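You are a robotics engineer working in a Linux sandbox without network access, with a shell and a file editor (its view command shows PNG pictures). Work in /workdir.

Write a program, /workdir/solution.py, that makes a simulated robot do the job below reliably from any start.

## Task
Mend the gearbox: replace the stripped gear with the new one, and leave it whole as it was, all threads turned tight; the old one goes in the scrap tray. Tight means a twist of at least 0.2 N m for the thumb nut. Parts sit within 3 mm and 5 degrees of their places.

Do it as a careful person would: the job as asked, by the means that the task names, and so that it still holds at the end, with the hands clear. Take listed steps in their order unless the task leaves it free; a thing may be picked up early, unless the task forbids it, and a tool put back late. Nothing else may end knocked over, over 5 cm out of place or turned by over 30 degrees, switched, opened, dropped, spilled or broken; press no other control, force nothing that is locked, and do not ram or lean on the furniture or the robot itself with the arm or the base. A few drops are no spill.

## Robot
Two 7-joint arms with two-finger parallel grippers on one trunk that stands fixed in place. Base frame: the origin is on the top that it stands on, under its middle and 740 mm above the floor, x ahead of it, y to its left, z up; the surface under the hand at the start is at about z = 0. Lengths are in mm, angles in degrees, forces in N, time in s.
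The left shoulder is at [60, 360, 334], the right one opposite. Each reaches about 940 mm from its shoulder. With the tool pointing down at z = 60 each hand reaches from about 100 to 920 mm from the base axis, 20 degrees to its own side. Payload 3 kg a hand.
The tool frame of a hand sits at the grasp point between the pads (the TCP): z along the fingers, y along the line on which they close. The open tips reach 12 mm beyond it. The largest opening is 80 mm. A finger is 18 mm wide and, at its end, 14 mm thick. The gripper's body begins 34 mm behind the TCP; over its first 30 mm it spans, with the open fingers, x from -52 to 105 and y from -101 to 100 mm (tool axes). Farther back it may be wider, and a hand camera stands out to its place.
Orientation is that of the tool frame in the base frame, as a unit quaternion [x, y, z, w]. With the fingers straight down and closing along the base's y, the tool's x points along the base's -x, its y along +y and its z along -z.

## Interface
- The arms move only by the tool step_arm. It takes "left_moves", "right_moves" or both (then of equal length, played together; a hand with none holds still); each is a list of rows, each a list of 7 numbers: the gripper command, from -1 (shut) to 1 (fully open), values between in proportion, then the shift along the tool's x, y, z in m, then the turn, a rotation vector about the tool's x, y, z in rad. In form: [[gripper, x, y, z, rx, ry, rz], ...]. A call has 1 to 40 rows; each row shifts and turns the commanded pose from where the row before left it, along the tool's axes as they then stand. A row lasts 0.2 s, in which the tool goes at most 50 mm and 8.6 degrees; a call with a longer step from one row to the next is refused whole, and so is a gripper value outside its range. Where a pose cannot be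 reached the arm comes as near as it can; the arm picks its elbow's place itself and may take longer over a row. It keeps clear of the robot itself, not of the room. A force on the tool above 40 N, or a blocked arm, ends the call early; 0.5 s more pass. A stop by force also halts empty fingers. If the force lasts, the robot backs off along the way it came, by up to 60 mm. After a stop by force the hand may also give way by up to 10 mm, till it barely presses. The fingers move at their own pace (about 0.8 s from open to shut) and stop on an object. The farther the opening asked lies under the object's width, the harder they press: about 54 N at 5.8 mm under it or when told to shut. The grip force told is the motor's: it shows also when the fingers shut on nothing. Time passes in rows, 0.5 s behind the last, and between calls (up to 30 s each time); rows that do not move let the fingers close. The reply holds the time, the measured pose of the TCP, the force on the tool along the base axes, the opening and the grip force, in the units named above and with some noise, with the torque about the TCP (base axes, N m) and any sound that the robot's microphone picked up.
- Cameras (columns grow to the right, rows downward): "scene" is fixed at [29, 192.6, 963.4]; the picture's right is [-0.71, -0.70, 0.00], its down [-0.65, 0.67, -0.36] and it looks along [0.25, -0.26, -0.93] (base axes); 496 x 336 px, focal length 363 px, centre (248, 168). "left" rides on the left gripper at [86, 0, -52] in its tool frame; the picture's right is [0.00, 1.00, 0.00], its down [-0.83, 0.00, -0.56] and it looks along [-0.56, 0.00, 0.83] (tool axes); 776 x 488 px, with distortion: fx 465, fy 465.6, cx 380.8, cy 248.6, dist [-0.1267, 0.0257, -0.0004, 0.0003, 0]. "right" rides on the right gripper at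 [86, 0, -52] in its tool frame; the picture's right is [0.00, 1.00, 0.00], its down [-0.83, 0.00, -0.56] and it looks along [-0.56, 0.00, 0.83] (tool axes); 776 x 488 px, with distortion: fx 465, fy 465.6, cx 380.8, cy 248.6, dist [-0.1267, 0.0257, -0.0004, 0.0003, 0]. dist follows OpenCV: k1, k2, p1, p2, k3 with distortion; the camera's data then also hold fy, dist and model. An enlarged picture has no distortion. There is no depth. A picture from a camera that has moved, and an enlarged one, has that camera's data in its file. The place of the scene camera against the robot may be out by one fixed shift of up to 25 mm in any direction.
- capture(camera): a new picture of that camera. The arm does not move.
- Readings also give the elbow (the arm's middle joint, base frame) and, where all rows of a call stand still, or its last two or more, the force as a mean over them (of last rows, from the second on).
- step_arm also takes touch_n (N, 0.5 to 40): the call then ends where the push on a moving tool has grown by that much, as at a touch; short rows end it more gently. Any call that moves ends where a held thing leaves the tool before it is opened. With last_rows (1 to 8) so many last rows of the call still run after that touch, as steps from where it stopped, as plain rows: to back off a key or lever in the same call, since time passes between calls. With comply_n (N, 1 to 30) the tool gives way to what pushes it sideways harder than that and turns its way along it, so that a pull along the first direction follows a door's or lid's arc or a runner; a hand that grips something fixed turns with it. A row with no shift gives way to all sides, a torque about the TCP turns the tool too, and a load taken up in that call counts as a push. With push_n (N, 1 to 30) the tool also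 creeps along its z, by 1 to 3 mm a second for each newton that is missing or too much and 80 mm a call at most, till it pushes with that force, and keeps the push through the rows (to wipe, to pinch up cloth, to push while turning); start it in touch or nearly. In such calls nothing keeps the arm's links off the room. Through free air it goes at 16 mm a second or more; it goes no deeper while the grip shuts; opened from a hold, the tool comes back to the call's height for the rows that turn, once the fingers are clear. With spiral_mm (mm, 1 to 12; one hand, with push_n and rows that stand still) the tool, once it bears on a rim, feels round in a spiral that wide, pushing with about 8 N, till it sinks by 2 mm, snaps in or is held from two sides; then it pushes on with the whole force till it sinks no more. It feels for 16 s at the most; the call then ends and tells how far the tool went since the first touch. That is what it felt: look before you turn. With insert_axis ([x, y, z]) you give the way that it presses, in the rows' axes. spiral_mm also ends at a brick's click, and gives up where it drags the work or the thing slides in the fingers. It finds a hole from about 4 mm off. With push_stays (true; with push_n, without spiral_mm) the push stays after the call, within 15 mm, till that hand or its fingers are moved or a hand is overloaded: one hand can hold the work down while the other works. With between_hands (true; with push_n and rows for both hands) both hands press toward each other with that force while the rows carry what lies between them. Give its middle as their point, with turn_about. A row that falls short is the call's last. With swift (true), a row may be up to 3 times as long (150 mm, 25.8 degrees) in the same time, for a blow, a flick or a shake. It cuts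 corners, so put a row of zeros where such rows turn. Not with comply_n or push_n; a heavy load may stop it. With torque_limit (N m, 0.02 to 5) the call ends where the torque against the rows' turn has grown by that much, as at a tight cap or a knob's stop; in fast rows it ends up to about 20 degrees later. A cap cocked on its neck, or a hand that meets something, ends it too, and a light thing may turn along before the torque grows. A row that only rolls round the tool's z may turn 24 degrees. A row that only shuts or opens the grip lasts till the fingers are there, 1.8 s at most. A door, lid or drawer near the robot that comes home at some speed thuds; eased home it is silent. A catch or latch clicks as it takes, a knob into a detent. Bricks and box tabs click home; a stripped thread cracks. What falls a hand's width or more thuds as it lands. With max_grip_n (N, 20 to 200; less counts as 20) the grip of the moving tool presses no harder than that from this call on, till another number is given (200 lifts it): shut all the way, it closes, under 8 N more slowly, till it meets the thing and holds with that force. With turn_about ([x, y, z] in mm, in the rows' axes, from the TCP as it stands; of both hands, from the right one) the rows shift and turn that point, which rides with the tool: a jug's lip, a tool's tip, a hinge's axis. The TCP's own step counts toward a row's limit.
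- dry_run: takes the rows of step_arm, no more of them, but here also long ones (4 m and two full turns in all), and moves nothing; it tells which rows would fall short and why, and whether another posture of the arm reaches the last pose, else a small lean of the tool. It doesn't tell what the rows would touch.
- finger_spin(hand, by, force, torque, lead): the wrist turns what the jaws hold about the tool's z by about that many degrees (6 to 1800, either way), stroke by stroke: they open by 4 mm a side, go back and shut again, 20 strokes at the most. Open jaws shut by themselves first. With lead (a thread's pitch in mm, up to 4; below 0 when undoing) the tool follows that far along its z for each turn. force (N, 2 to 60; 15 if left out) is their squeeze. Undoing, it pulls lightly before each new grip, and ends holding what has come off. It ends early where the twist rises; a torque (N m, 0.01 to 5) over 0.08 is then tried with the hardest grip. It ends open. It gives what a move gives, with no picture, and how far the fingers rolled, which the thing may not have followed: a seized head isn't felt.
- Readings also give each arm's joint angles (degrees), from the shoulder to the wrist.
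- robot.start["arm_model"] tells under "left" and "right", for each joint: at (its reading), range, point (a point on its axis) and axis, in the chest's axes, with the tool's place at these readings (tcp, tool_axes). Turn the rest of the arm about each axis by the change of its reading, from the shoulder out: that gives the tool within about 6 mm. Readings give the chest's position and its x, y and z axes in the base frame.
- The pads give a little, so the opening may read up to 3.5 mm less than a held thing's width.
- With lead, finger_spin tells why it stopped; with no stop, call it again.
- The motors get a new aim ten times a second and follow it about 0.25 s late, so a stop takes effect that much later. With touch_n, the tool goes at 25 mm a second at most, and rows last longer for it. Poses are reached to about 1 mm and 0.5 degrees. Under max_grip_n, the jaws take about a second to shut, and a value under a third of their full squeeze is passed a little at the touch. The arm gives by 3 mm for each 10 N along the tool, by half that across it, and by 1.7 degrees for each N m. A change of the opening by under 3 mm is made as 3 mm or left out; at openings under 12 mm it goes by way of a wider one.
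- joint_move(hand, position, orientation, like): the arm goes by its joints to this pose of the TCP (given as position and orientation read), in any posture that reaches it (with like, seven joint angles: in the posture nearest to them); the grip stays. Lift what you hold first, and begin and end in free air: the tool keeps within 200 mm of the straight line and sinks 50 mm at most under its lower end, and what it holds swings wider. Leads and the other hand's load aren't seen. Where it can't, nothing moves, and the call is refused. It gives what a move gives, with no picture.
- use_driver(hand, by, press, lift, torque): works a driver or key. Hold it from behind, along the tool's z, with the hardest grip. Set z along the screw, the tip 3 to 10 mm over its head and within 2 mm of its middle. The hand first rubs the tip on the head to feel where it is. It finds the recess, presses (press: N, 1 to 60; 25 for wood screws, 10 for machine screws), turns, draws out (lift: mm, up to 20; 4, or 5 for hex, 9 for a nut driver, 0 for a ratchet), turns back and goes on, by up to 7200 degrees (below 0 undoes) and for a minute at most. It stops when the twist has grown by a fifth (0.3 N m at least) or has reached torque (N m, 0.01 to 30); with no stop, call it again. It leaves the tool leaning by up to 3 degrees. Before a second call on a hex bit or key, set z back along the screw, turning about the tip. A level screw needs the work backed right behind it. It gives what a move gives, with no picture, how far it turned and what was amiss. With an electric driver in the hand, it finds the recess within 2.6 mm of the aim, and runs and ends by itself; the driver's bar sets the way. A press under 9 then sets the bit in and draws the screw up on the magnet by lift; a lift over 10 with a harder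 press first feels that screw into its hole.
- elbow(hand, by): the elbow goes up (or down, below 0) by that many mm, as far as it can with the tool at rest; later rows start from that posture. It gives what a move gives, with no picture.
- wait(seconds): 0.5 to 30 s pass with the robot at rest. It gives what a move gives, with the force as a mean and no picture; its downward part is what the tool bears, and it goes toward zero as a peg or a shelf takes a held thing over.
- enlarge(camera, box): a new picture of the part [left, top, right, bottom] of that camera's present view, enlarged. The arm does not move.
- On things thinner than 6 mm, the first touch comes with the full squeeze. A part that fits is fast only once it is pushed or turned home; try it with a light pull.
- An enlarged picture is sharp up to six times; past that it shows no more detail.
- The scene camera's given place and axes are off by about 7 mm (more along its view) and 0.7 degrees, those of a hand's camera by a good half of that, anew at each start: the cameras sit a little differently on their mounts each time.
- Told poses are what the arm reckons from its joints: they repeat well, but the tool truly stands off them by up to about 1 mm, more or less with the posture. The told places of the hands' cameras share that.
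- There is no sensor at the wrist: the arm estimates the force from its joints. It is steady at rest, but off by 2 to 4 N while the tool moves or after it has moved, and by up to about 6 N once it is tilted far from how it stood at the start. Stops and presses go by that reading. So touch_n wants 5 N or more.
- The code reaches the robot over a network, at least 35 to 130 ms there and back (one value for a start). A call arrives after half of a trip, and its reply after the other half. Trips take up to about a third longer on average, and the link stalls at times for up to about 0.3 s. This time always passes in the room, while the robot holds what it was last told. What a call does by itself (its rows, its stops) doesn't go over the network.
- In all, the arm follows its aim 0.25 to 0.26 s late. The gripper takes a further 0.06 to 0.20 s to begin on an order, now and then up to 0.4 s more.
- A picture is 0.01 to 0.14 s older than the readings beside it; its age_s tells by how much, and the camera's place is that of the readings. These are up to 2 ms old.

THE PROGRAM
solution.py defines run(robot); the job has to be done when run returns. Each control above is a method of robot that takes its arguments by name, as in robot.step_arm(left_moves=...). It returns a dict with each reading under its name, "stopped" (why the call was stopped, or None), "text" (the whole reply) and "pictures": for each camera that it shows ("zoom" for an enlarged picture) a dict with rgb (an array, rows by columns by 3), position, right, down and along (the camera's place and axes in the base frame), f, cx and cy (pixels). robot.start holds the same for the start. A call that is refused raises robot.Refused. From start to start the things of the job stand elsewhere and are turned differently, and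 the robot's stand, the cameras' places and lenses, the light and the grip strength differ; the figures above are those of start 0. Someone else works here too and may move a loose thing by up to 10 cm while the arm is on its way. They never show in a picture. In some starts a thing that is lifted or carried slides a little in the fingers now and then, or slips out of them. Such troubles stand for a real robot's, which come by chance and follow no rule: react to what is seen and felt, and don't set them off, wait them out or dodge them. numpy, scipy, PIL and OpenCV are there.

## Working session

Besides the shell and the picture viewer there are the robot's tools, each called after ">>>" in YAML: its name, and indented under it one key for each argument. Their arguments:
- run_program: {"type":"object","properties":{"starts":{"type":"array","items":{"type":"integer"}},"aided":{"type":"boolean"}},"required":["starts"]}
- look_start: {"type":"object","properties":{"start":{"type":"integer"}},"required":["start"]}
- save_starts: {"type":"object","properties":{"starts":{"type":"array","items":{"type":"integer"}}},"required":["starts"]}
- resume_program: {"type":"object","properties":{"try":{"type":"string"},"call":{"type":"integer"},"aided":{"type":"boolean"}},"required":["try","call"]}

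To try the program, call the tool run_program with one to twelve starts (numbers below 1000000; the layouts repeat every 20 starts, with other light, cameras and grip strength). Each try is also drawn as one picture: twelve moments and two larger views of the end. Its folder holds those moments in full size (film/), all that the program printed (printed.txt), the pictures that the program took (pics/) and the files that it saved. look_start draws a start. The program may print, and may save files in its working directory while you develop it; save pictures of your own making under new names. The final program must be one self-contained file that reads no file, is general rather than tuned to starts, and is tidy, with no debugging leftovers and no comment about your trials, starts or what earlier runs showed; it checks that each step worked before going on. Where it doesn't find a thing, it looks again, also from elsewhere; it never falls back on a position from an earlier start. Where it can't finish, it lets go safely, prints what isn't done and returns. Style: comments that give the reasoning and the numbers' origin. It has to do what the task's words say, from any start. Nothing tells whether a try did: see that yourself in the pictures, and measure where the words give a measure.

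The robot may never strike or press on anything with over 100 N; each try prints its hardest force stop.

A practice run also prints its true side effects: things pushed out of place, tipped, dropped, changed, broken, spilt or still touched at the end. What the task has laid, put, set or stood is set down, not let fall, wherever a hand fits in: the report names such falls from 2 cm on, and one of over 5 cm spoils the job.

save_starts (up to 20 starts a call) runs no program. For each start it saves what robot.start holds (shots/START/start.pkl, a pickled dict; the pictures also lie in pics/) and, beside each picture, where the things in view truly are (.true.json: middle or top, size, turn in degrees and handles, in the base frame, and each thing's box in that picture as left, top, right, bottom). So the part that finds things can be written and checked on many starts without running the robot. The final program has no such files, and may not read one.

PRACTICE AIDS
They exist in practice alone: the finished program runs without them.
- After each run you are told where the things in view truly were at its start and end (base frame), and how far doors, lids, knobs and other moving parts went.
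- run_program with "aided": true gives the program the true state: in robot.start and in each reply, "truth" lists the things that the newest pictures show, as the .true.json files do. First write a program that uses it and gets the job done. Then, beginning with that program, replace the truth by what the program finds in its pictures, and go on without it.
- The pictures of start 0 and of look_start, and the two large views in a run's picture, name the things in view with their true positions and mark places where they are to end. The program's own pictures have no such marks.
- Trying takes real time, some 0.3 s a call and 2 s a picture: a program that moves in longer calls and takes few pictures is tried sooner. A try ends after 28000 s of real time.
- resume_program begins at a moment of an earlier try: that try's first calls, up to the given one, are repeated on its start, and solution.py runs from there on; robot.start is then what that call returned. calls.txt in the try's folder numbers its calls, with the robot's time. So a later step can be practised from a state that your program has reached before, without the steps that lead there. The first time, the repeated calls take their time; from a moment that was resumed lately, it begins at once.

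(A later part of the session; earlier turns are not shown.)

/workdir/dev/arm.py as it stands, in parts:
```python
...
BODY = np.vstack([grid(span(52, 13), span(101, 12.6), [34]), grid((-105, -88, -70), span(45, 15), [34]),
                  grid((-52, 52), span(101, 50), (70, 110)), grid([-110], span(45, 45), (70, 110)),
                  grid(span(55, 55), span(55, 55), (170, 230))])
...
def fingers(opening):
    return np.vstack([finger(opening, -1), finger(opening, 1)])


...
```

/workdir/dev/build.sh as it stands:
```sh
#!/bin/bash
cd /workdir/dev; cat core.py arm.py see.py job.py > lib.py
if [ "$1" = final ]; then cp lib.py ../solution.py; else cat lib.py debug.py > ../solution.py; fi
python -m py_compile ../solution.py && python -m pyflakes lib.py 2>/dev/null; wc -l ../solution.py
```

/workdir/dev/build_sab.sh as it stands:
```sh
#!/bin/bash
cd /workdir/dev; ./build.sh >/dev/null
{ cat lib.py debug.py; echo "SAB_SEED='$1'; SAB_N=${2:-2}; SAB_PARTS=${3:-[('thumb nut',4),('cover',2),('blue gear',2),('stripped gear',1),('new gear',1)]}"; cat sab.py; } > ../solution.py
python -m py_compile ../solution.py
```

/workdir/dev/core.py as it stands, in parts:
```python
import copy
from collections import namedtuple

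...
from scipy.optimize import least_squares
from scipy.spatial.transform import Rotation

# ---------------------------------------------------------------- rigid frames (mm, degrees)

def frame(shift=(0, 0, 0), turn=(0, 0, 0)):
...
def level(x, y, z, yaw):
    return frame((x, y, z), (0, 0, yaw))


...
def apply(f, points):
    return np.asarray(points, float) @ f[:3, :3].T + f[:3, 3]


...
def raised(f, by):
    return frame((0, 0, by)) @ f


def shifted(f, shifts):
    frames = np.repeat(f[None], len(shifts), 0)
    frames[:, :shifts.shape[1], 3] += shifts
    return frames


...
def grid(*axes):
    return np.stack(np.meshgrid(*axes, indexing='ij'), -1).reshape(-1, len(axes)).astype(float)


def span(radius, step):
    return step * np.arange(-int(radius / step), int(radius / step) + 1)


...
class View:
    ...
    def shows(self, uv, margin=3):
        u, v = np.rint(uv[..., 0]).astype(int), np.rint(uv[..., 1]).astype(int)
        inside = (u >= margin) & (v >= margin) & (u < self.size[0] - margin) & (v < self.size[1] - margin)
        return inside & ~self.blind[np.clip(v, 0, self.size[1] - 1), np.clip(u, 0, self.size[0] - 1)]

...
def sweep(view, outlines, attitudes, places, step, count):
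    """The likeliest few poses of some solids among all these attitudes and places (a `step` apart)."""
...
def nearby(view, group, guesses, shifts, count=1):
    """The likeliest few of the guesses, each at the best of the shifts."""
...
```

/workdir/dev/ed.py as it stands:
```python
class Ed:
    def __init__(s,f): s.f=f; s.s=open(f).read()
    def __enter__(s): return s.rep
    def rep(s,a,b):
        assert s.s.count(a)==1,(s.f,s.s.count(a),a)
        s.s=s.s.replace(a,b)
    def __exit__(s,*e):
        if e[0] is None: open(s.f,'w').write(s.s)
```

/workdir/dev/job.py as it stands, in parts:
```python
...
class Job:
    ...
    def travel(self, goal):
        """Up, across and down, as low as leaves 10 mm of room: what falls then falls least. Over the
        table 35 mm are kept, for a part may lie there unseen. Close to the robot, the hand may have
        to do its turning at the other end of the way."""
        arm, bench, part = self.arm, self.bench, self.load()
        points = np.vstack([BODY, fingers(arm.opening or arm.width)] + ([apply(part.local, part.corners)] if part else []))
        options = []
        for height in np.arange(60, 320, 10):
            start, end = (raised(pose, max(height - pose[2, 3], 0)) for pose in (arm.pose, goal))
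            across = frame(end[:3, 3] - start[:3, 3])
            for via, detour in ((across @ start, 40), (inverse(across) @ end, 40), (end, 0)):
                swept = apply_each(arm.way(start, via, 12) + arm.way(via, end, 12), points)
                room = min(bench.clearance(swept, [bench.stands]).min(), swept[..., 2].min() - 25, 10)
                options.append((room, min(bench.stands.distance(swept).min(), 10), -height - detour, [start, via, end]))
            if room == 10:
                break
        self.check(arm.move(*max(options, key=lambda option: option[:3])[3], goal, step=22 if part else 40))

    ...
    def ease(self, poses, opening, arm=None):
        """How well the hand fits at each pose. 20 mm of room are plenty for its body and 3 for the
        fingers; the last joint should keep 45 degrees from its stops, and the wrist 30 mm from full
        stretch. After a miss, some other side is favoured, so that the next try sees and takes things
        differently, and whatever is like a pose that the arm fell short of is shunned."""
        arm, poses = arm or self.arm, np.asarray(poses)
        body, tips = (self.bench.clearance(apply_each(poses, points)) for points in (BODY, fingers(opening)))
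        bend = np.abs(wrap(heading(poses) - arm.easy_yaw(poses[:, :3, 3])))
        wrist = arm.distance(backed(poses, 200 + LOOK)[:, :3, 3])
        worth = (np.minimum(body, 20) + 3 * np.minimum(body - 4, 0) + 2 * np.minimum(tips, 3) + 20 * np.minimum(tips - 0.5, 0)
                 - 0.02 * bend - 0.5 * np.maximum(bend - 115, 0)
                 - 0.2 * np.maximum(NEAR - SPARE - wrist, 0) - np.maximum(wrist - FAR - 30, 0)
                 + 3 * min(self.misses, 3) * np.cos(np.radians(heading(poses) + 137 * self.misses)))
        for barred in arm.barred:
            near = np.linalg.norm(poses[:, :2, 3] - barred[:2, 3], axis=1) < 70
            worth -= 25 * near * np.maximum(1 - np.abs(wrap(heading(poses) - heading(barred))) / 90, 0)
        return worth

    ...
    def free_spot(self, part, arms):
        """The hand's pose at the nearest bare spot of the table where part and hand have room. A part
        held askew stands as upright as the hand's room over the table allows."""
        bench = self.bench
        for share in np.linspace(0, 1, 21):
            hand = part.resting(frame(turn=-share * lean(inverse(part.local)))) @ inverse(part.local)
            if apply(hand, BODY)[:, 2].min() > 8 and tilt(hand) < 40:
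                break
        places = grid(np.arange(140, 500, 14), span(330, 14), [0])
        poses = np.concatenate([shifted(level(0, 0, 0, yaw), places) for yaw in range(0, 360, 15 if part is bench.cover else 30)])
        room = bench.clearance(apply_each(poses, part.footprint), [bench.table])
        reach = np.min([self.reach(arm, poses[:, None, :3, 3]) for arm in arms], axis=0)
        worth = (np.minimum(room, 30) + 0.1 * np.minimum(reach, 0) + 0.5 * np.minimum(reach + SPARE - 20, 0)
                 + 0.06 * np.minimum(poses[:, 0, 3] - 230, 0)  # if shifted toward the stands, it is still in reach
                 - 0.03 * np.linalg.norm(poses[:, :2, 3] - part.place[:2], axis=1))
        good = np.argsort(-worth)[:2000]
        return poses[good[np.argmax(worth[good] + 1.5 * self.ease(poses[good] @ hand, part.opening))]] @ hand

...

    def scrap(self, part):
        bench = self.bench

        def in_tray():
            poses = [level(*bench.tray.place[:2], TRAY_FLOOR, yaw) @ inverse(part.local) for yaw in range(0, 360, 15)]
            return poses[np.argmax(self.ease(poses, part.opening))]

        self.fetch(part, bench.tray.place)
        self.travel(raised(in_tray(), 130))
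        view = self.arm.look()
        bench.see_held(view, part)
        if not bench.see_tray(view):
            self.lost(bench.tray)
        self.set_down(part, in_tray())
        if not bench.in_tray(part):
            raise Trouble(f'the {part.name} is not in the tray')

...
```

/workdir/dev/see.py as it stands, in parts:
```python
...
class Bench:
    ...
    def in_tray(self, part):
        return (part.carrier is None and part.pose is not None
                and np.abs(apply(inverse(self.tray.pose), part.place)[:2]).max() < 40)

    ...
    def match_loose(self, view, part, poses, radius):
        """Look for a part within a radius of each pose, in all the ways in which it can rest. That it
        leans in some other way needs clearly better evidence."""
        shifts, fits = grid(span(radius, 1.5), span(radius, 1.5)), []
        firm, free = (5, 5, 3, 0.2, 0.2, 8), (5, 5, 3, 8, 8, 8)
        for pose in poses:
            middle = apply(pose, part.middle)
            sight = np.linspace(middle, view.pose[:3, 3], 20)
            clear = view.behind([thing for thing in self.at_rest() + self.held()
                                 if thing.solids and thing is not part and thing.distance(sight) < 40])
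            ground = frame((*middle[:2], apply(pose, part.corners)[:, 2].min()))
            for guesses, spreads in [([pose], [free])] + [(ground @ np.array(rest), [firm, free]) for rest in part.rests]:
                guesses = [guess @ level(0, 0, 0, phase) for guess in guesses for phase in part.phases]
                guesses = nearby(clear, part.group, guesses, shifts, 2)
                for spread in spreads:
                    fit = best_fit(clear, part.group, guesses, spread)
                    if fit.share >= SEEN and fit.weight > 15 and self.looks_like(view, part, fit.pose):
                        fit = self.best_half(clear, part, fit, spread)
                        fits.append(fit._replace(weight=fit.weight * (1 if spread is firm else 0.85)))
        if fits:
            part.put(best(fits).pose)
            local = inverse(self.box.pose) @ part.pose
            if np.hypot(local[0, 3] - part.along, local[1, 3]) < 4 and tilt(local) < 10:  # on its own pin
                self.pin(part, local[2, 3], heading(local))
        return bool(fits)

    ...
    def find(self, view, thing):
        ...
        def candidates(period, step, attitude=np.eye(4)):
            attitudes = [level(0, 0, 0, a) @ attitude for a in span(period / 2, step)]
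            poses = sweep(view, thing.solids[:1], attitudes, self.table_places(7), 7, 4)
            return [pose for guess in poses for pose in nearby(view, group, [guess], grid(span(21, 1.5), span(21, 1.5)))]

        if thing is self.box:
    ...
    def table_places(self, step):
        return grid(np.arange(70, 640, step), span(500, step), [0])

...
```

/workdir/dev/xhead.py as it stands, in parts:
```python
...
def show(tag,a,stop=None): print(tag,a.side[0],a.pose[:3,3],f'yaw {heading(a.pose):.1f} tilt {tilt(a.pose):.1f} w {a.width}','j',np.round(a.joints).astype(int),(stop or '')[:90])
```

```bash
cd /workdir/dev && cat > /tmp/e1.py <<'EOF'
from ed import Ed
with Ed('job.py') as rep:
    rep('''    def scrap(self, part):
        bench = self.bench
''','''    def scrap(self, part):
        """The gear comes in just over the tray's rim; after a miss higher, where more of the tray shows."""
        bench = self.bench
''')
    rep('self.travel(raised(in_tray(), 130))','self.travel(raised(in_tray(), 42 + 45 * min(self.misses, 2)))')
with Ed('core.py') as rep:
    rep('''import copy
from collections''','''"""Mend the gearbox: change the stripped gear for the new one, and put the old one in the scrap tray.

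The thumb nuts, the clear cover and the blue gear come off and are laid on bare spots of the table. The
stripped gear goes in the tray. The new gear and the other parts go on in reverse order, and each nut is
turned until the wrist feels the twist that is asked.

Things are found by fitting the edges of simple solids to the pictures of the hands' cameras, and are
looked at again just before they are touched. Each step is checked by sight or by feel; one that went
wrong is begun again from what the cameras then show.
"""
import copy
from collections''')
    rep('''import Rotation

# -----''','''import Rotation


# -----''')
EOF
python /tmp/e1.py && ./build.sh && awk 'length>120{print FILENAME": "FNR": "length}' core.py arm.py see.py job.py; sed -n 276,292p job.py; ls /workdir/runs | tail -12
```

```text
            caught = apply(inverse(box) @ bench.box.pose, (part.along, 0, 0))[2] > 5
        bench.box.put(box)
        if caught:
            self.feel(start, 4, 10)
            self.let_go(part)
            if pinned:
                bench.pin(part, z, turn)
            raise Trouble(f'the {part.name} did not come free')

    def take(self, part, goals):
        """With the arm that suits both the part and the goals, or else the one that suits the part,
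        unless the other has a far better grasp on it."""
        if part.pose is None:
            self.locate(part)
        choice = self.arm_for(part.place, *goals)
        if self.reach(choice, [part.place, *goals]) < -SPARE:
            choice = self.arm_for(part.place)
035_start12
035_start13
035_start3
035_start5
036_start1
036_start10
036_start11
036_start12
036_start14
036_start18
036_start19
036_start3
  File "/tmp/e1.py", line 1, in <module>
    from ed import Ed
ModuleNotFoundError: No module named 'ed'
```

```bash
cd /workdir/dev && PYTHONPATH=. python /tmp/e1.py && ./build_sab.sh b 2 && awk 'length>120{print FILENAME": "FNR": "length}' core.py arm.py see.py job.py
```

```text
see.py: 254: 122
see.py: 302: 121
job.py: 68: 123
job.py: 114: 126
job.py: 353: 130
```

```bash
cd /workdir/dev && cat > /tmp/e2.py <<'EOF'
from ed import Ed
with Ed('see.py') as rep:
    rep('''            for guesses, spreads in [([pose], [free])] + [(ground @ np.array(rest), [firm, free]) for rest in part.rests]:
''','''            rests = [(ground @ np.array(rest), [firm, free]) for rest in part.rests]
            for guesses, spreads in [([pose], [free])] + rests:
''')
    rep('''            poses = sweep(view, thing.solids[:1], attitudes, self.table_places(7), 7, 4)
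            return [pose for guess in poses for pose in nearby(view, group, [guess], grid(span(21, 1.5), span(21, 1.5)))]
''','''            shifts = grid(span(21, 1.5), span(21, 1.5))
            return [pose for guess in sweep(view, thing.solids[:1], attitudes, self.table_places(7), 7, 4)
                    for pose in nearby(view, group, [guess], shifts)]
''')
with Ed('job.py') as rep:
    rep('''        points = np.vstack([BODY, fingers(arm.opening or arm.width)] + ([apply(part.local, part.corners)] if part else []))
''','''        carried = [apply(part.local, part.corners)] if part else []
        points = np.vstack([BODY, fingers(arm.opening or arm.width), *carried])
''')
    rep('''        worth = (np.minimum(body, 20) + 3 * np.minimum(body - 4, 0) + 2 * np.minimum(tips, 3) + 20 * np.minimum(tips - 0.5, 0)
''','''        worth = (np.minimum(body, 20) + 3 * np.minimum(body - 4, 0)
                 + 2 * np.minimum(tips, 3) + 20 * np.minimum(tips - 0.5, 0)
''')
    rep('''        poses = np.concatenate([shifted(level(0, 0, 0, yaw), places) for yaw in range(0, 360, 15 if part is bench.cover else 30)])
''','''        yaws = range(0, 360, 15 if part is bench.cover else 30)
        poses = np.concatenate([shifted(level(0, 0, 0, yaw), places) for yaw in yaws])
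''')
EOF
PYTHONPATH=. python /tmp/e2.py && ./build_sab.sh b 2 && awk 'length>120{print FILENAME": "FNR": "length}' core.py arm.py see.py job.py; tail -22 ../solution.py | head -3
```

```text
    log('END')
SAB_SEED='b'; SAB_N=2; SAB_PARTS=[('thumb nut',4),('cover',2),('blue gear',2),('stripped gear',1),('new gear',1)]
```

>>> run_program:
  starts: [2,4,6,7,8,9,15,16,17,10]
  aided: true

```text
start 2: the program ran to its end; ended at 905 s after 407 calls; force stops 0; side effects: none; picture: runs/037_start2/film.png
truly, at the start (base frame, mm): gearbox base middle [316.0, 56.0, 39.0], turned -116.0 degrees; red gear middle [344.0, 113.0, 44.0], turned -116.0 degrees; new gear middle [224.0, -170.0, 23.0], turned -14.0 degrees; blue gear middle [308.0, 41.0, 49.0], turned -116.0 degrees; green gear middle [288.0, 1.0, 49.0], turned -116.0 degrees; clear cover middle [316.0, 56.0, 70.0], turned -116.0 degrees; thumb nut middle [361.0, 148.0, 72.0], turned -116.0 degrees; thumb nut middle [271.0, -35.0, 72.0], turned -116.0 degrees; stripped gear middle [329.0, 76.0, 44.0], turned -116.0 degrees; scrap top [273.0, 289.0, 4.0], turned -62.0 degrees; gearbox leaflet middle [526.0, 41.0, 133.0], turned -88.0 degrees; scrap tray middle [273.0, 289.0, 14.0], turned -62.0 degrees; gear board middle [218.0, -227.0, 12.0], turned -107.0 degrees
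truly, at the end (base frame, mm): gearbox base middle [315.0, 58.0, 39.0], turned -118.0 degrees; red gear middle [345.0, 113.0, 44.0], turned -117.0 degrees; new gear middle [326.0, 78.0, 44.0], turned 133.0 degrees; blue gear middle [307.0, 42.0, 49.0], turned -118.0 degrees; green gear middle [286.0, 3.0, 49.0], turned -118.0 degrees; clear cover middle [315.0, 58.0, 69.0], turned -118.0 degrees; thumb nut middle [363.0, 148.0, 72.0], turned 18.0 degrees; thumb nut middle [267.0, -33.0, 72.0], turned -161.0 degrees; stripped gear middle [273.0, 289.0, 19.0], turned -129.0 degrees; scrap top [273.0, 289.0, 4.0], turned -62.0 degrees
the stripped gear slipped out of the fingers
the blue gear slipped out of the fingers
The gearbox is mended, and the stripped gear lies in the scr

start 4: the program ran to its end; ended at 883 s after 422 calls; force stops 0; side effects: none; picture: runs/037_start4/film.png
truly, at the start (base frame, mm): gearbox base middle [305.0, 7.0, 39.0], turned -72.0 degrees; red gear middle [285.0, 67.0, 44.0], turned -72.0 degrees; new gear middle [341.0, -213.0, 22.0], turned 167.0 degrees; blue gear middle [310.0, -9.0, 49.0], turned -72.0 degrees; green gear middle [324.0, -52.0, 49.0], turned -72.0 degrees; clear cover middle [305.0, 7.0, 70.0], turned -72.0 degrees; thumb nut middle [273.0, 104.0, 72.0], turned -72.0 degrees; thumb nut middle [337.0, -90.0, 72.0], turned -72.0 degrees; stripped gear middle [300.0, 29.0, 44.0], turned -72.0 degrees; scrap top [343.0, 295.0, 4.0], turned -74.0 degrees; gear board middle [353.0, -277.0, 12.0], turned -57.0 degrees; gearbox leaflet middle [588.0, 23.0, 133.0], turned -82.0 degrees; scrap tray middle [343.0, 295.0, 14.0], turned -74.0 degrees
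truly, at the end (base frame, mm): gearbox base middle [306.0, 9.0, 39.0], turned -71.0 degrees; red gear middle [285.0, 68.0, 44.0], turned -77.0 degrees; new gear middle [298.0, 30.0, 44.0], turned -67.0 degrees; blue gear middle [311.0, -7.0, 49.0], turned -171.0 degrees; green gear middle [326.0, -50.0, 49.0], turned -68.0 degrees; clear cover middle [306.0, 9.0, 69.0], turned -71.0 degrees; thumb nut middle [273.0, 105.0, 72.0], turned -84.0 degrees; thumb nut middle [339.0, -88.0, 72.0], turned 118.0 degrees; stripped gear middle [342.0, 299.0, 19.0], turned 15.0 degrees; scrap top [343.0, 295.0, 4.0], turned -74.0 degrees
the blue gear slipped out of the fingers
the new gear slipped out of the fingers
The gearbox is mended, and the stripped gear lies in the scr

start 6: the program ran to its end; ended at 1277 s after 629 calls; force stops 0; side effects: none; picture: runs/037_start6/film.png
truly, at the start (base frame, mm): gearbox base middle [193.0, -118.0, 39.0], turned -60.0 degrees; red gear middle [161.0, -64.0, 44.0], turned -60.0 degrees; new gear middle [348.0, -356.0, 24.0], turned 68.0 degrees; blue gear middle [201.0, -133.0, 49.0], turned -60.0 degrees; green gear middle [224.0, -172.0, 49.0], turned -60.0 degrees; clear cover middle [193.0, -118.0, 70.0], turned -60.0 degrees; thumb nut middle [142.0, -30.0, 72.0], turned -60.0 degrees; thumb nut middle [244.0, -206.0, 72.0], turned -60.0 degrees; stripped gear middle [184.0, -97.0, 44.0], turned -60.0 degrees; scrap top [292.0, 165.0, 4.0], turned -115.0 degrees; gearbox leaflet middle [579.0, -122.0, 133.0], turned -91.0 degrees; gear board middle [333.0, -328.0, 12.0], turned -82.0 degrees
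truly, at the end (base frame, mm): gearbox base middle [192.0, -114.0, 39.0], turned -60.0 degrees; red gear middle [160.0, -60.0, 44.0], turned -60.0 degrees; new gear middle [180.0, -94.0, 44.0], turned 121.0 degrees; blue gear middle [200.0, -128.0, 49.0], turned -61.0 degrees; green gear middle [223.0, -167.0, 49.0], turned -59.0 degrees; clear cover middle [192.0, -114.0, 69.0], turned -59.0 degrees; thumb nut middle [140.0, -26.0, 72.0], turned -77.0 degrees; thumb nut middle [243.0, -202.0, 72.0], turned 104.0 degrees; stripped gear middle [292.0, 174.0, 19.0], turned -21.0 degrees; scrap top [292.0, 165.0, 4.0], turned -115.0 degrees
the thumb nut slipped out of the fingers
the thumb nut has moved
the new gear slipped out of the fingers
The gearbox is mended, and the stripped gear lies in the scr

start 7: the program ran to its end; ended at 923 s after 421 calls; force stops 1, the hardest at 40 N; side effects: none; picture: runs/037_start7/film.png
truly, at the start (base frame, mm): gearbox base middle [361.0, -71.0, 39.0], turned -89.0 degrees; red gear middle [360.0, -8.0, 44.0], turned -89.0 degrees; new gear middle [294.0, -332.0, 21.0], turned 121.0 degrees; blue gear middle [361.0, -88.0, 49.0], turned -89.0 degrees; green gear middle [362.0, -133.0, 49.0], turned -89.0 degrees; clear cover middle [361.0, -71.0, 70.0], turned -89.0 degrees; thumb nut middle [359.0, 31.0, 72.0], turned -89.0 degrees; thumb nut middle [363.0, -173.0, 72.0], turned -89.0 degrees; stripped gear middle [364.0, -48.0, 44.0], turned -89.0 degrees; scrap top [296.0, 192.0, 4.0], turned -113.0 degrees; gear board middle [353.0, -271.0, 12.0], turned -89.0 degrees; gearbox leaflet middle [575.0, -79.0, 133.0], turned -92.0 degrees; scrap tray middle [296.0, 192.0, 14.0], turned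 -113.0 degrees
truly, at the end (base frame, mm): gearbox base middle [361.0, -70.0, 39.0], turned -89.0 degrees; red gear middle [361.0, -8.0, 44.0], turned -90.0 degrees; new gear middle [361.0, -47.0, 44.0], turned 55.0 degrees; blue gear middle [362.0, -87.0, 49.0], turned -72.0 degrees; green gear middle [363.0, -132.0, 49.0], turned -89.0 degrees; clear cover middle [362.0, -71.0, 69.0], turned -89.0 degrees; thumb nut middle [360.0, 32.0, 72.0], turned -103.0 degrees; thumb nut middle [363.0, -172.0, 72.0], turned 60.0 degrees; stripped gear middle [299.0, 195.0, 19.0], turned -99.0 degrees; scrap top [296.0, 193.0, 4.0], turned -113.0 degrees
the thumb nut slipped out of the fingers
the stripped gear has moved
the stripped gear slipped out of the fingers
The gearbox is mended, and the stripped gear lies in the scr

start 8: the program ran to its end; ended at 880 s after 414 calls; force stops 0; side effects: none; picture: runs/037_start8/film.png
truly, at the start (base frame, mm): gearbox base middle [263.0, -23.0, 39.0], turned -141.0 degrees; red gear middle [312.0, 16.0, 44.0], turned -141.0 degrees; new gear middle [404.0, -227.0, 24.0], turned -128.0 degrees; blue gear middle [250.0, -34.0, 49.0], turned -141.0 degrees; green gear middle [215.0, -63.0, 49.0], turned -141.0 degrees; clear cover middle [263.0, -23.0, 70.0], turned -141.0 degrees; thumb nut middle [343.0, 41.0, 72.0], turned -141.0 degrees; thumb nut middle [184.0, -88.0, 72.0], turned -141.0 degrees; stripped gear middle [283.0, -11.0, 44.0], turned -141.0 degrees; scrap top [346.0, 279.0, 4.0], turned -122.0 degrees; gearbox leaflet middle [607.0, -15.0, 133.0], turned -87.0 degrees; gear board middle [398.0, -222.0, 12.0], turned -128.0 degrees; scrap tray middle [346.0, 279.0, 14.0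], turned -122.0 degrees
truly, at the end (base frame, mm): gearbox base middle [264.0, -22.0, 39.0], turned -142.0 degrees; red gear middle [313.0, 17.0, 44.0], turned -143.0 degrees; new gear middle [282.0, -7.0, 44.0], turned -106.0 degrees; blue gear middle [251.0, -32.0, 49.0], turned 169.0 degrees; green gear middle [216.0, -60.0, 49.0], turned -142.0 degrees; clear cover middle [264.0, -22.0, 69.0], turned -142.0 degrees; thumb nut middle [344.0, 42.0, 72.0], turned 152.0 degrees; thumb nut middle [184.0, -85.0, 72.0], turned 177.0 degrees; stripped gear middle [344.0, 280.0, 19.0], turned -59.0 degrees; scrap top [346.0, 279.0, 4.0], turned -122.0 degrees
the blue gear slipped out of the fingers
the scrap tray was not in its place
the cover slipped out of the fingers
The gearbox is mended, and the stripped gear lies in the scr

start 9: the program ran to its end; ended at 572 s after 224 calls; force stops 0; side effects: none; picture: runs/037_start9/film.png
truly, at the start (base frame, mm): gearbox base middle [322.0, -80.0, 39.0], turned -68.0 degrees; red gear middle [299.0, -22.0, 44.0], turned -68.0 degrees; new gear middle [408.0, -317.0, 23.0], turned 14.0 degrees; blue gear middle [328.0, -96.0, 49.0], turned -68.0 degrees; green gear middle [345.0, -138.0, 49.0], turned -68.0 degrees; clear cover middle [322.0, -80.0, 70.0], turned -68.0 degrees; thumb nut middle [284.0, 15.0, 72.0], turned -68.0 degrees; thumb nut middle [360.0, -175.0, 72.0], turned -68.0 degrees; stripped gear middle [316.0, -58.0, 44.0], turned -68.0 degrees; scrap top [311.0, 172.0, 4.0], turned 35.0 degrees; gearbox leaflet middle [602.0, 4.0, 133.0], turned -97.0 degrees; gear board middle [343.0, -319.0, 12.0], turned -71.0 degrees; scrap tray middle [311.0, 172.0, 14.0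], turned 35.0 degrees
truly, at the end (base frame, mm): gearbox base middle [322.0, -79.0, 39.0], turned -68.0 degrees; red gear middle [299.0, -21.0, 44.0], turned -68.0 degrees; new gear middle [452.0, -267.0, 15.0], turned 36.0 degrees; blue gear middle [435.0, 13.0, 10.0], turned 21.0 degrees; green gear middle [345.0, -137.0, 49.0], turned -68.0 degrees; clear cover middle [183.0, -155.0, 10.0], turned -30.0 degrees; thumb nut middle [405.0, 85.0, 7.0], turned -119.0 degrees; thumb nut middle [238.0, -252.0, 7.0], turned -158.0 degrees; stripped gear middle [308.0, 174.0, 19.0], turned -6.0 degrees; scrap top [311.0, 172.0, 4.0], turned 35.0 degrees
the stripped gear slipped out of the fingers
the new gear has moved
the right hand cannot get there
the right hand cannot get there
the right hand cannot get there
the right hand cannot get there
the right hand cannot get there
the right hand cannot get there
the left hand cannot get there
the right hand cannot get there
the right hand cannot get there
the right hand cannot get there
the left hand cannot get there
Not done: putting on the new gear, and all that comes after

start 15: the program ran to its end; ended at 412 s after 156 calls; force stops 0; side effects: none; picture: runs/037_start15/film.png
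truly, at the start (base frame, mm): gearbox base middle [284.0, -121.0, 39.0], turned -47.0 degrees; red gear middle [241.0, -75.0, 44.0], turned -47.0 degrees; new gear middle [359.0, -319.0, 24.0], turned 137.0 degrees; blue gear middle [296.0, -134.0, 49.0], turned -47.0 degrees; green gear middle [327.0, -167.0, 49.0], turned -47.0 degrees; clear cover middle [284.0, -121.0, 70.0], turned -47.0 degrees; thumb nut middle [215.0, -47.0, 72.0], turned -47.0 degrees; thumb nut middle [354.0, -196.0, 72.0], turned -47.0 degrees; stripped gear middle [271.0, -102.0, 44.0], turned -47.0 degrees; scrap top [369.0, 141.0, 4.0], turned 130.0 degrees; gear board middle [403.0, -337.0, 12.0], turned -114.0 degrees; gearbox leaflet middle [609.0, -39.0, 133.0], turned -86.0 degrees; scrap tray middle [369.0, 141.0, 14.0], turned 130.0 degrees
truly, at the end (base frame, mm): gearbox base middle [284.0, -121.0, 39.0], turned -47.0 degrees; red gear middle [241.0, -75.0, 44.0], turned -47.0 degrees; new gear middle [359.0, -319.0, 24.0], turned 137.0 degrees; blue gear middle [296.0, -133.0, 49.0], turned -47.0 degrees; green gear middle [327.0, -166.0, 49.0], turned -47.0 degrees; clear cover middle [226.0, -202.0, 10.0], turned -46.0 degrees; thumb nut middle [308.0, 0.0, 7.0], turned -120.0 degrees; thumb nut middle [406.0, -84.0, 7.0], turned -131.0 degrees; stripped gear middle [271.0, -102.0, 44.0], turned -47.0 degrees; scrap top [369.0, 141.0, 4.0], turned 130.0 degrees
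the cover slipped out of the fingers
the left hand cannot get there
the left hand cannot get there
the left hand cannot get there
the left hand cannot get there
the left hand cannot get there
the left hand cannot get there
the left hand cannot get there
the left hand cannot get there
the left hand cannot get there
the left hand cannot get there
the left hand cannot get there
Not done: taking off the cover, and all that comes after it.

start 16: the program ran to its end; ended at 959 s after 400 calls; force stops 0; side effects: none; picture: runs/037_start16/film.png
truly, at the start (base frame, mm): gearbox base middle [227.0, 69.0, 39.0], turned -39.0 degrees; red gear middle [178.0, 108.0, 44.0], turned -39.0 degrees; new gear middle [328.0, -216.0, 22.0], turned 34.0 degrees; blue gear middle [240.0, 58.0, 49.0], turned -39.0 degrees; green gear middle [275.0, 30.0, 49.0], turned -39.0 degrees; clear cover middle [227.0, 69.0, 70.0], turned -39.0 degrees; thumb nut middle [147.0, 133.0, 72.0], turned -39.0 degrees; thumb nut middle [306.0, 5.0, 72.0], turned -39.0 degrees; stripped gear middle [211.0, 86.0, 44.0], turned -39.0 degrees; scrap top [322.0, 333.0, 4.0], turned -82.0 degrees; gearbox leaflet middle [537.0, 27.0, 133.0], turned -84.0 degrees; scrap tray middle [322.0, 333.0, 14.0], turned -82.0 degrees
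truly, at the end (base frame, mm): gearbox base middle [225.0, 70.0, 39.0], turned -40.0 degrees; red gear middle [177.0, 110.0, 44.0], turned -40.0 degrees; new gear middle [208.0, 84.0, 44.0], turned 32.0 degrees; blue gear middle [238.0, 59.0, 49.0], turned -40.0 degrees; green gear middle [273.0, 30.0, 49.0], turned -40.0 degrees; clear cover middle [226.0, 70.0, 69.0], turned -40.0 degrees; thumb nut middle [147.0, 135.0, 72.0], turned 146.0 degrees; thumb nut middle [303.0, 4.0, 72.0], turned 8.0 degrees; stripped gear middle [321.0, 339.0, 19.0], turned 15.0 degrees; scrap top [322.0, 333.0, 4.0], turned -82.0 degrees
the cover slipped out of the fingers
the new gear slipped out of the fingers
The gearbox is mended, and the stripped gear lies in the scr

start 17: the program ran to its end; ended at 941 s after 428 calls; force stops 0; side effects: none; picture: runs/037_start17/film.png
truly, at the start (base frame, mm): gearbox base middle [388.0, -55.0, 39.0], turned -89.0 degrees; red gear middle [387.0, 8.0, 44.0], turned -89.0 degrees; new gear middle [276.0, -301.0, 22.0], turned -124.0 degrees; blue gear middle [388.0, -72.0, 49.0], turned -89.0 degrees; green gear middle [389.0, -117.0, 49.0], turned -89.0 degrees; clear cover middle [388.0, -55.0, 70.0], turned -89.0 degrees; thumb nut middle [387.0, 47.0, 72.0], turned -89.0 degrees; thumb nut middle [389.0, -157.0, 72.0], turned -89.0 degrees; stripped gear middle [391.0, -31.0, 44.0], turned -89.0 degrees; scrap top [296.0, 242.0, 4.0], turned -80.0 degrees; gearbox leaflet middle [583.0, -43.0, 133.0], turned -88.0 degrees; scrap tray middle [296.0, 242.0, 14.0], turned -80.0 degrees; gear board middle [324.0, -244.0, 12.0], turned -95.0 degrees
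truly, at the end (base frame, mm): gearbox base middle [390.0, -54.0, 39.0], turned -89.0 degrees; red gear middle [388.0, 9.0, 44.0], turned -87.0 degrees; new gear middle [390.0, -31.0, 44.0], turned 56.0 degrees; blue gear middle [391.0, -71.0, 49.0], turned -88.0 degrees; green gear middle [392.0, -116.0, 49.0], turned -89.0 degrees; clear cover middle [391.0, -55.0, 69.0], turned -89.0 degrees; thumb nut middle [388.0, 48.0, 72.0], turned -112.0 degrees; thumb nut middle [392.0, -156.0, 72.0], turned 135.0 degrees; stripped gear middle [297.0, 248.0, 19.0], turned 24.0 degrees; scrap top [296.0, 242.0, 4.0], turned -80.0 degrees
the thumb nut slipped out of the fingers
the new gear slipped out of the fingers
The gearbox is mended, and the stripped gear lies in the scr

start 10: the program ran to its end; ended at 745 s after 277 calls; force stops 0; side effects: none; picture: runs/037_start10/film.png
truly, at the start (base frame, mm): gearbox base middle [303.0, 50.0, 39.0], turned -96.0 degrees; new gear middle [263.0, -149.0, 24.0], turned -116.0 degrees; blue gear middle [301.0, 33.0, 49.0], turned -96.0 degrees; green gear middle [296.0, -12.0, 49.0], turned -96.0 degrees; clear cover middle [303.0, 50.0, 70.0], turned -96.0 degrees; thumb nut middle [314.0, 151.0, 72.0], turned -96.0 degrees; thumb nut middle [292.0, -52.0, 72.0], turned -96.0 degrees; gearbox leaflet middle [579.0, 44.0, 133.0], turned -88.0 degrees; scrap tray middle [283.0, 355.0, 14.0], turned -98.0 degrees
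truly, at the end (base frame, mm): gearbox base middle [303.0, 50.0, 39.0], turned -96.0 degrees; red gear middle [309.0, 112.0, 44.0], turned -96.0 degrees; new gear middle [263.0, -149.0, 24.0], turned -116.0 degrees; blue gear middle [284.0, 37.0, 59.0], turned -103.0 degrees; green gear middle [296.0, -12.0, 49.0], turned -96.0 degrees; clear cover middle [182.0, 182.0, 10.0], turned -150.0 degrees; thumb nut middle [365.0, 239.0, 7.0], turned -95.0 degrees; thumb nut middle [379.0, -98.0, 7.0], turned 104.0 degrees; stripped gear middle [308.0, 72.0, 44.0], turned -96.0 degrees
the thumb nut slipped out of the fingers
the blue gear slipped out of the fingers
the blue gear is nowhere to be seen
the blue gear is nowhere to be seen
the blue gear is nowhere to be seen
the blue gear is nowhere to be seen
the blue gear is nowhere to be seen
the blue gear is nowhere to be seen
the blue gear is nowhere to be seen
the blue gear is nowhere to be seen
the blue gear is nowhere to be seen
the blue gear is nowhere to be seen
the blue gear is nowhere to be seen
Not done: taking off the blue gear, and all that comes after
```

```bash
cd /workdir/runs && n=$(grep -n "REFIT new" 037_start9/log.txt | head -1 | cut -d: -f1); sed -n "$n,\$p" 037_start9/log.txt | cut -c1-230 | head -70
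```

```text
[176 437s] REFIT new gear
[176 437s]     grasp l 21 [ 416. -315.   40.] yaw -98 tilt 21 askew 6 w 18 body 24.0 tips 1.8
[176 437s]     grasp r 24 [ 416. -315.   40.] yaw 51 tilt 17 askew 0 w 18 body 35.0 tips 2.0
[176 437s] STRAIGHTEN
[177 446s]    r n=30  [380.8  -0.3 250.2] yaw 0.2 tilt 0.3 w 26.7 F [1.0, 1.3, -1.0] T 0.03 j [ 27  -5  21 137   3  48  46] ely -312 
[178 447s]    r JM [380.3  -0.3 250.3] yaw 0.2 tilt 0.3 w 26.7 F [1.8, 1.9, 1.4] T 0.12 j [ 35  -5  13 138   2  48  47] ely -315 
[178 447s] RETIRE
[179 449s]    r JM [ 369.4 -345.6  370.3] yaw 0.1 tilt 0.1 w 26.7 F [1.0, 2.1, 0.3] T 0.05 j [  2 -46   1 153   1  73   2] ely -364 
[180 451s]    r n=7  [ 300.1 -343.6  619.9] yaw 0.1 tilt 0.2 w 26.7 F [0.7, 1.8, -1.3] T -0.06 j [  2 -47   1 116   1 111   3] ely -364 
[181 453s]    l n=7  [368.2 343.8 369.8] yaw 0.0 tilt 0.5 w 26.5 F [-3.0, 1.1, 0.0] T -0.17 j [  2 -46   0 153   1  73   2] ely 367 
[182 455s]    l JM [379.7  -0.5 249.4] yaw 0.0 tilt 0.2 w 26.5 F [-1.4, -1.3, -0.6] T 0.08 j [ 33  -5  15 137   2  48  47] ely 313 
[182 455s]     grasp l 21 [ 416. -315.   40.] yaw -98 tilt 21 askew 6 w 18 body 24.0 tips 1.8
[183 459s]    l n=17  [ 434.3 -302.    97. ] yaw -98.5 tilt 20.9 w 26.5 F [-1.8, 0.9, -1.1] T -0.04 j [ 38  59  28  70  -4  54 -43] ely 141 
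[184 459s] LOOK 35
[184 459s]   see_loose new gear True at [  64. -486.   13.] err [-387.6 -219.    -2.4] yaw 7.3 tilt 167.8/0   7.2s [0.14,0.12,0.14,0.11,0.13,0.13,0.12,0.26,0.21,0.16,0.14,new0.5]
[184 459s]     grasp l -200 [  61. -486.   28.] yaw 88 tilt 12 askew 180 w 55 body -25.0 tips 4.6
[184 459s] PRINT the new gear has moved
[184 459s] BACK_OFF
[185 469s]    l n=9  [ 441.1 -297.5  139.8] yaw -98.3 tilt 0.4 w 26.5 F [-0.8, 0.8, -0.7] T -0.09 j [ 48  53  18  68 -16  62 -31] ely 120 
[185 469s] REFIT new gear
[185 469s]     grasp l -202 [  61. -486.   28.] yaw 88 tilt 12 askew 180 w 55 body -25.0 tips 4.6
[185 469s]     grasp r -69 [  61. -490.   30.] yaw 101 tilt 31 askew 150 w 55 body -1.0 tips 4.6
[185 469s] STRAIGHTEN
[186 473s]    l n=17  [378.7   0.2 249.6] yaw 0.1 tilt 0.3 w 26.5 F [-0.3, 0.9, -0.4] T 0.09 j [ 40  -5   8 138   1  47  48] ely 317 
[187 474s]    l JM [379.8   0.1 249.6] yaw 0.1 tilt 0.3 w 26.5 F [-1.2, -0.8, -0.8] T -0.15 j [ 40  -5   8 137   1  48  48] ely 316 
[187 474s] RETIRE
[188 476s]    l JM [369.6 345.3 369.8] yaw 0.1 tilt 0.1 w 26.5 F [-0.5, -1.4, -1.3] T -0.11 j [  3 -46   0 153   0  72   3] ely 368 
[189 478s]    l n=7  [300.5 345.  620.6] yaw 0.0 tilt 0.3 w 26.5 F [-1.7, 0.9, -1.7] T -0.03 j [  3 -47   0 116   0 111   3] ely 368 
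[190 480s]    r n=7  [ 369.  -345.6  370. ] yaw -0.5 tilt 0.5 w 26.7 F [2.5, -0.7, 0.8] T 0.17 j [  2 -46   1 153   0  73   2] ely -363 
[191 483s]    r JM [380.2  -0.7 250.3] yaw -0.2 tilt 0.2 w 26.7 F [-1.1, 0.3, 0.7] T 0.12 j [ 34  -5  14 138   2  48  47] ely -315 
[191 483s]     grasp r -69 [  61. -490.   30.] yaw 101 tilt 31 askew 150 w 55 body -1.0 tips 4.6
[192 488s] TEXT right hand out of reach, approached as far as the arm can: row 7 (row 7: joint 2, 4 at its end (1 is at the shoulder); short by 22.0 mm and 3.0 degrees)
[192 488s]    r n=21  [ 270.8 -177.1  193.1] yaw 34.8 tilt 10.3 w 63.8 F [2.5, 0.5, 1.1] T 0.06 j [-22 -99  74 174  86 101 -48] ely -169 
[192 488s] PRINT the right hand cannot get there
[192 488s] BACK_OFF
[192 488s] REFIT new gear
[192 488s]     grasp l -194 [  61. -486.   28.] yaw 88 tilt 12 askew 180 w 55 body -25.0 tips 4.6
[192 488s]     grasp r -85 [  60. -490.   30.] yaw 91 tilt 33 askew 150 w 55 body -3.0 tips 4.6
[192 488s]     grasp r -85 [  60. -490.   30.] yaw 91 tilt 33 askew 150 w 55 body -3.0 tips 4.6
[193 490s] TEXT right hand out of reach, approached as far as the arm can: row 2 (row 2: joint 2, 4 at its end (1 is at the shoulder); short by 1.0 mm and 6.0 degrees)
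[193 490s]    r n=24  [ 271.6 -176.7  192.9] yaw 35.9 tilt 10.7 w 63.8 F [-0.9, 0.0, 1.4] T 0.05 j [-22 -98  74 174  86 101 -50] ely -169 
[193 490s] PRINT the right hand cannot get there
[193 490s] BACK_OFF
[193 490s] REFIT new gear
[193 490s]     grasp l -207 [  61. -486.   28.] yaw 88 tilt 12 askew 180 w 55 body -25.0 tips 4.6
[193 490s]     grasp r -123 [  61. -490.   30.] yaw 101 tilt 31 askew 150 w 55 body -1.0 tips 4.6
[193 490s]     grasp r -123 [  61. -490.   30.] yaw 101 tilt 31 askew 150 w 55 body -1.0 tips 4.6
[194 491s] TEXT right hand out of reach, approached as far as the arm can: row 2 (row 2: joint 2, 4 at its end (1 is at the shoulder); short by 38.0 mm and 6.0 degrees)
[194 491s]    r n=16  [ 271.6 -176.6  192.8] yaw 35.9 tilt 10.7 w 63.8 F [-0.9, -0.1, 1.4] T 0.06 j [-22 -98  74 174  86 101 -50] ely -169 
[194 491s] PRINT the right hand cannot get there
[194 491s] BACK_OFF
[194 491s] REFIT new gear
[194 491s]     grasp l -199 [  61. -486.   28.] yaw 88 tilt 12 askew 180 w 55 body -25.0 tips 4.6
[194 491s]     grasp r -137 [  60. -490.   30.] yaw 91 tilt 33 askew 150 w 55 body -3.0 tips 4.6
[194 491s]     grasp r -137 [  60. -490.   30.] yaw 91 tilt 33 askew 150 w 55 body -3.0 tips 4.6
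[195 493s] TEXT right hand out of reach, approached as far as the arm can: row 2 (row 2: joint 2, 4 at its end (1 is at the shoulder); short by 1.0 mm and 6.0 degrees)
[195 493s]    r n=23  [ 272.5 -176.1  192.9] yaw 37.4 tilt 11.1 w 63.8 F [-0.8, 0.9, 1.0] T -0.05 j [-22 -98  74 174  87 100 -51] ely -169 
[195 493s] PRINT the right hand cannot get there
[195 493s] BACK_OFF
[195 493s] REFIT new gear
[195 493s]     grasp l -195 [  61. -486.   28.] yaw 88 tilt 12 askew 180 w 55 body -25.0 tips 4.6
[195 493s]     grasp r -158 [  60. -490.   30.] yaw 91 tilt 33 askew 150 w 55 body -3.0 tips 4.6
[195 493s]     grasp r -158 [  60. -490.   30.] yaw 91 tilt 33 askew 150 w 55 body -3.0 tips 4.6
[196 494s] TEXT right hand out of reach, approached as far as the arm can: row 2 (row 2: joint 2, 4 at its end (1 is at the shoulder); short by 1.0 mm and 6.0 degrees)
[196 494s]    r n=23  [ 273.2 -175.3  193.8] yaw 38.6 tilt 11.6 w 63.8 F [-1.0, -0.9, 0.9] T 0.02 j [-22 -99  74 174  87 101 -53] ely -168 
[196 494s] PRINT the right hand cannot get there
[196 494s] BACK_OFF
[196 494s] REFIT new gear
[196 494s]     grasp l -209 [  61. -486.   28.] yaw 88 tilt 12 askew 180 w 55 body -25.0 tips 4.6
[196 494s]     grasp r -193 [  61. -490.   30.] yaw 101 tilt 31 askew 150 w 55 body -1.0 tips 4.6
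```

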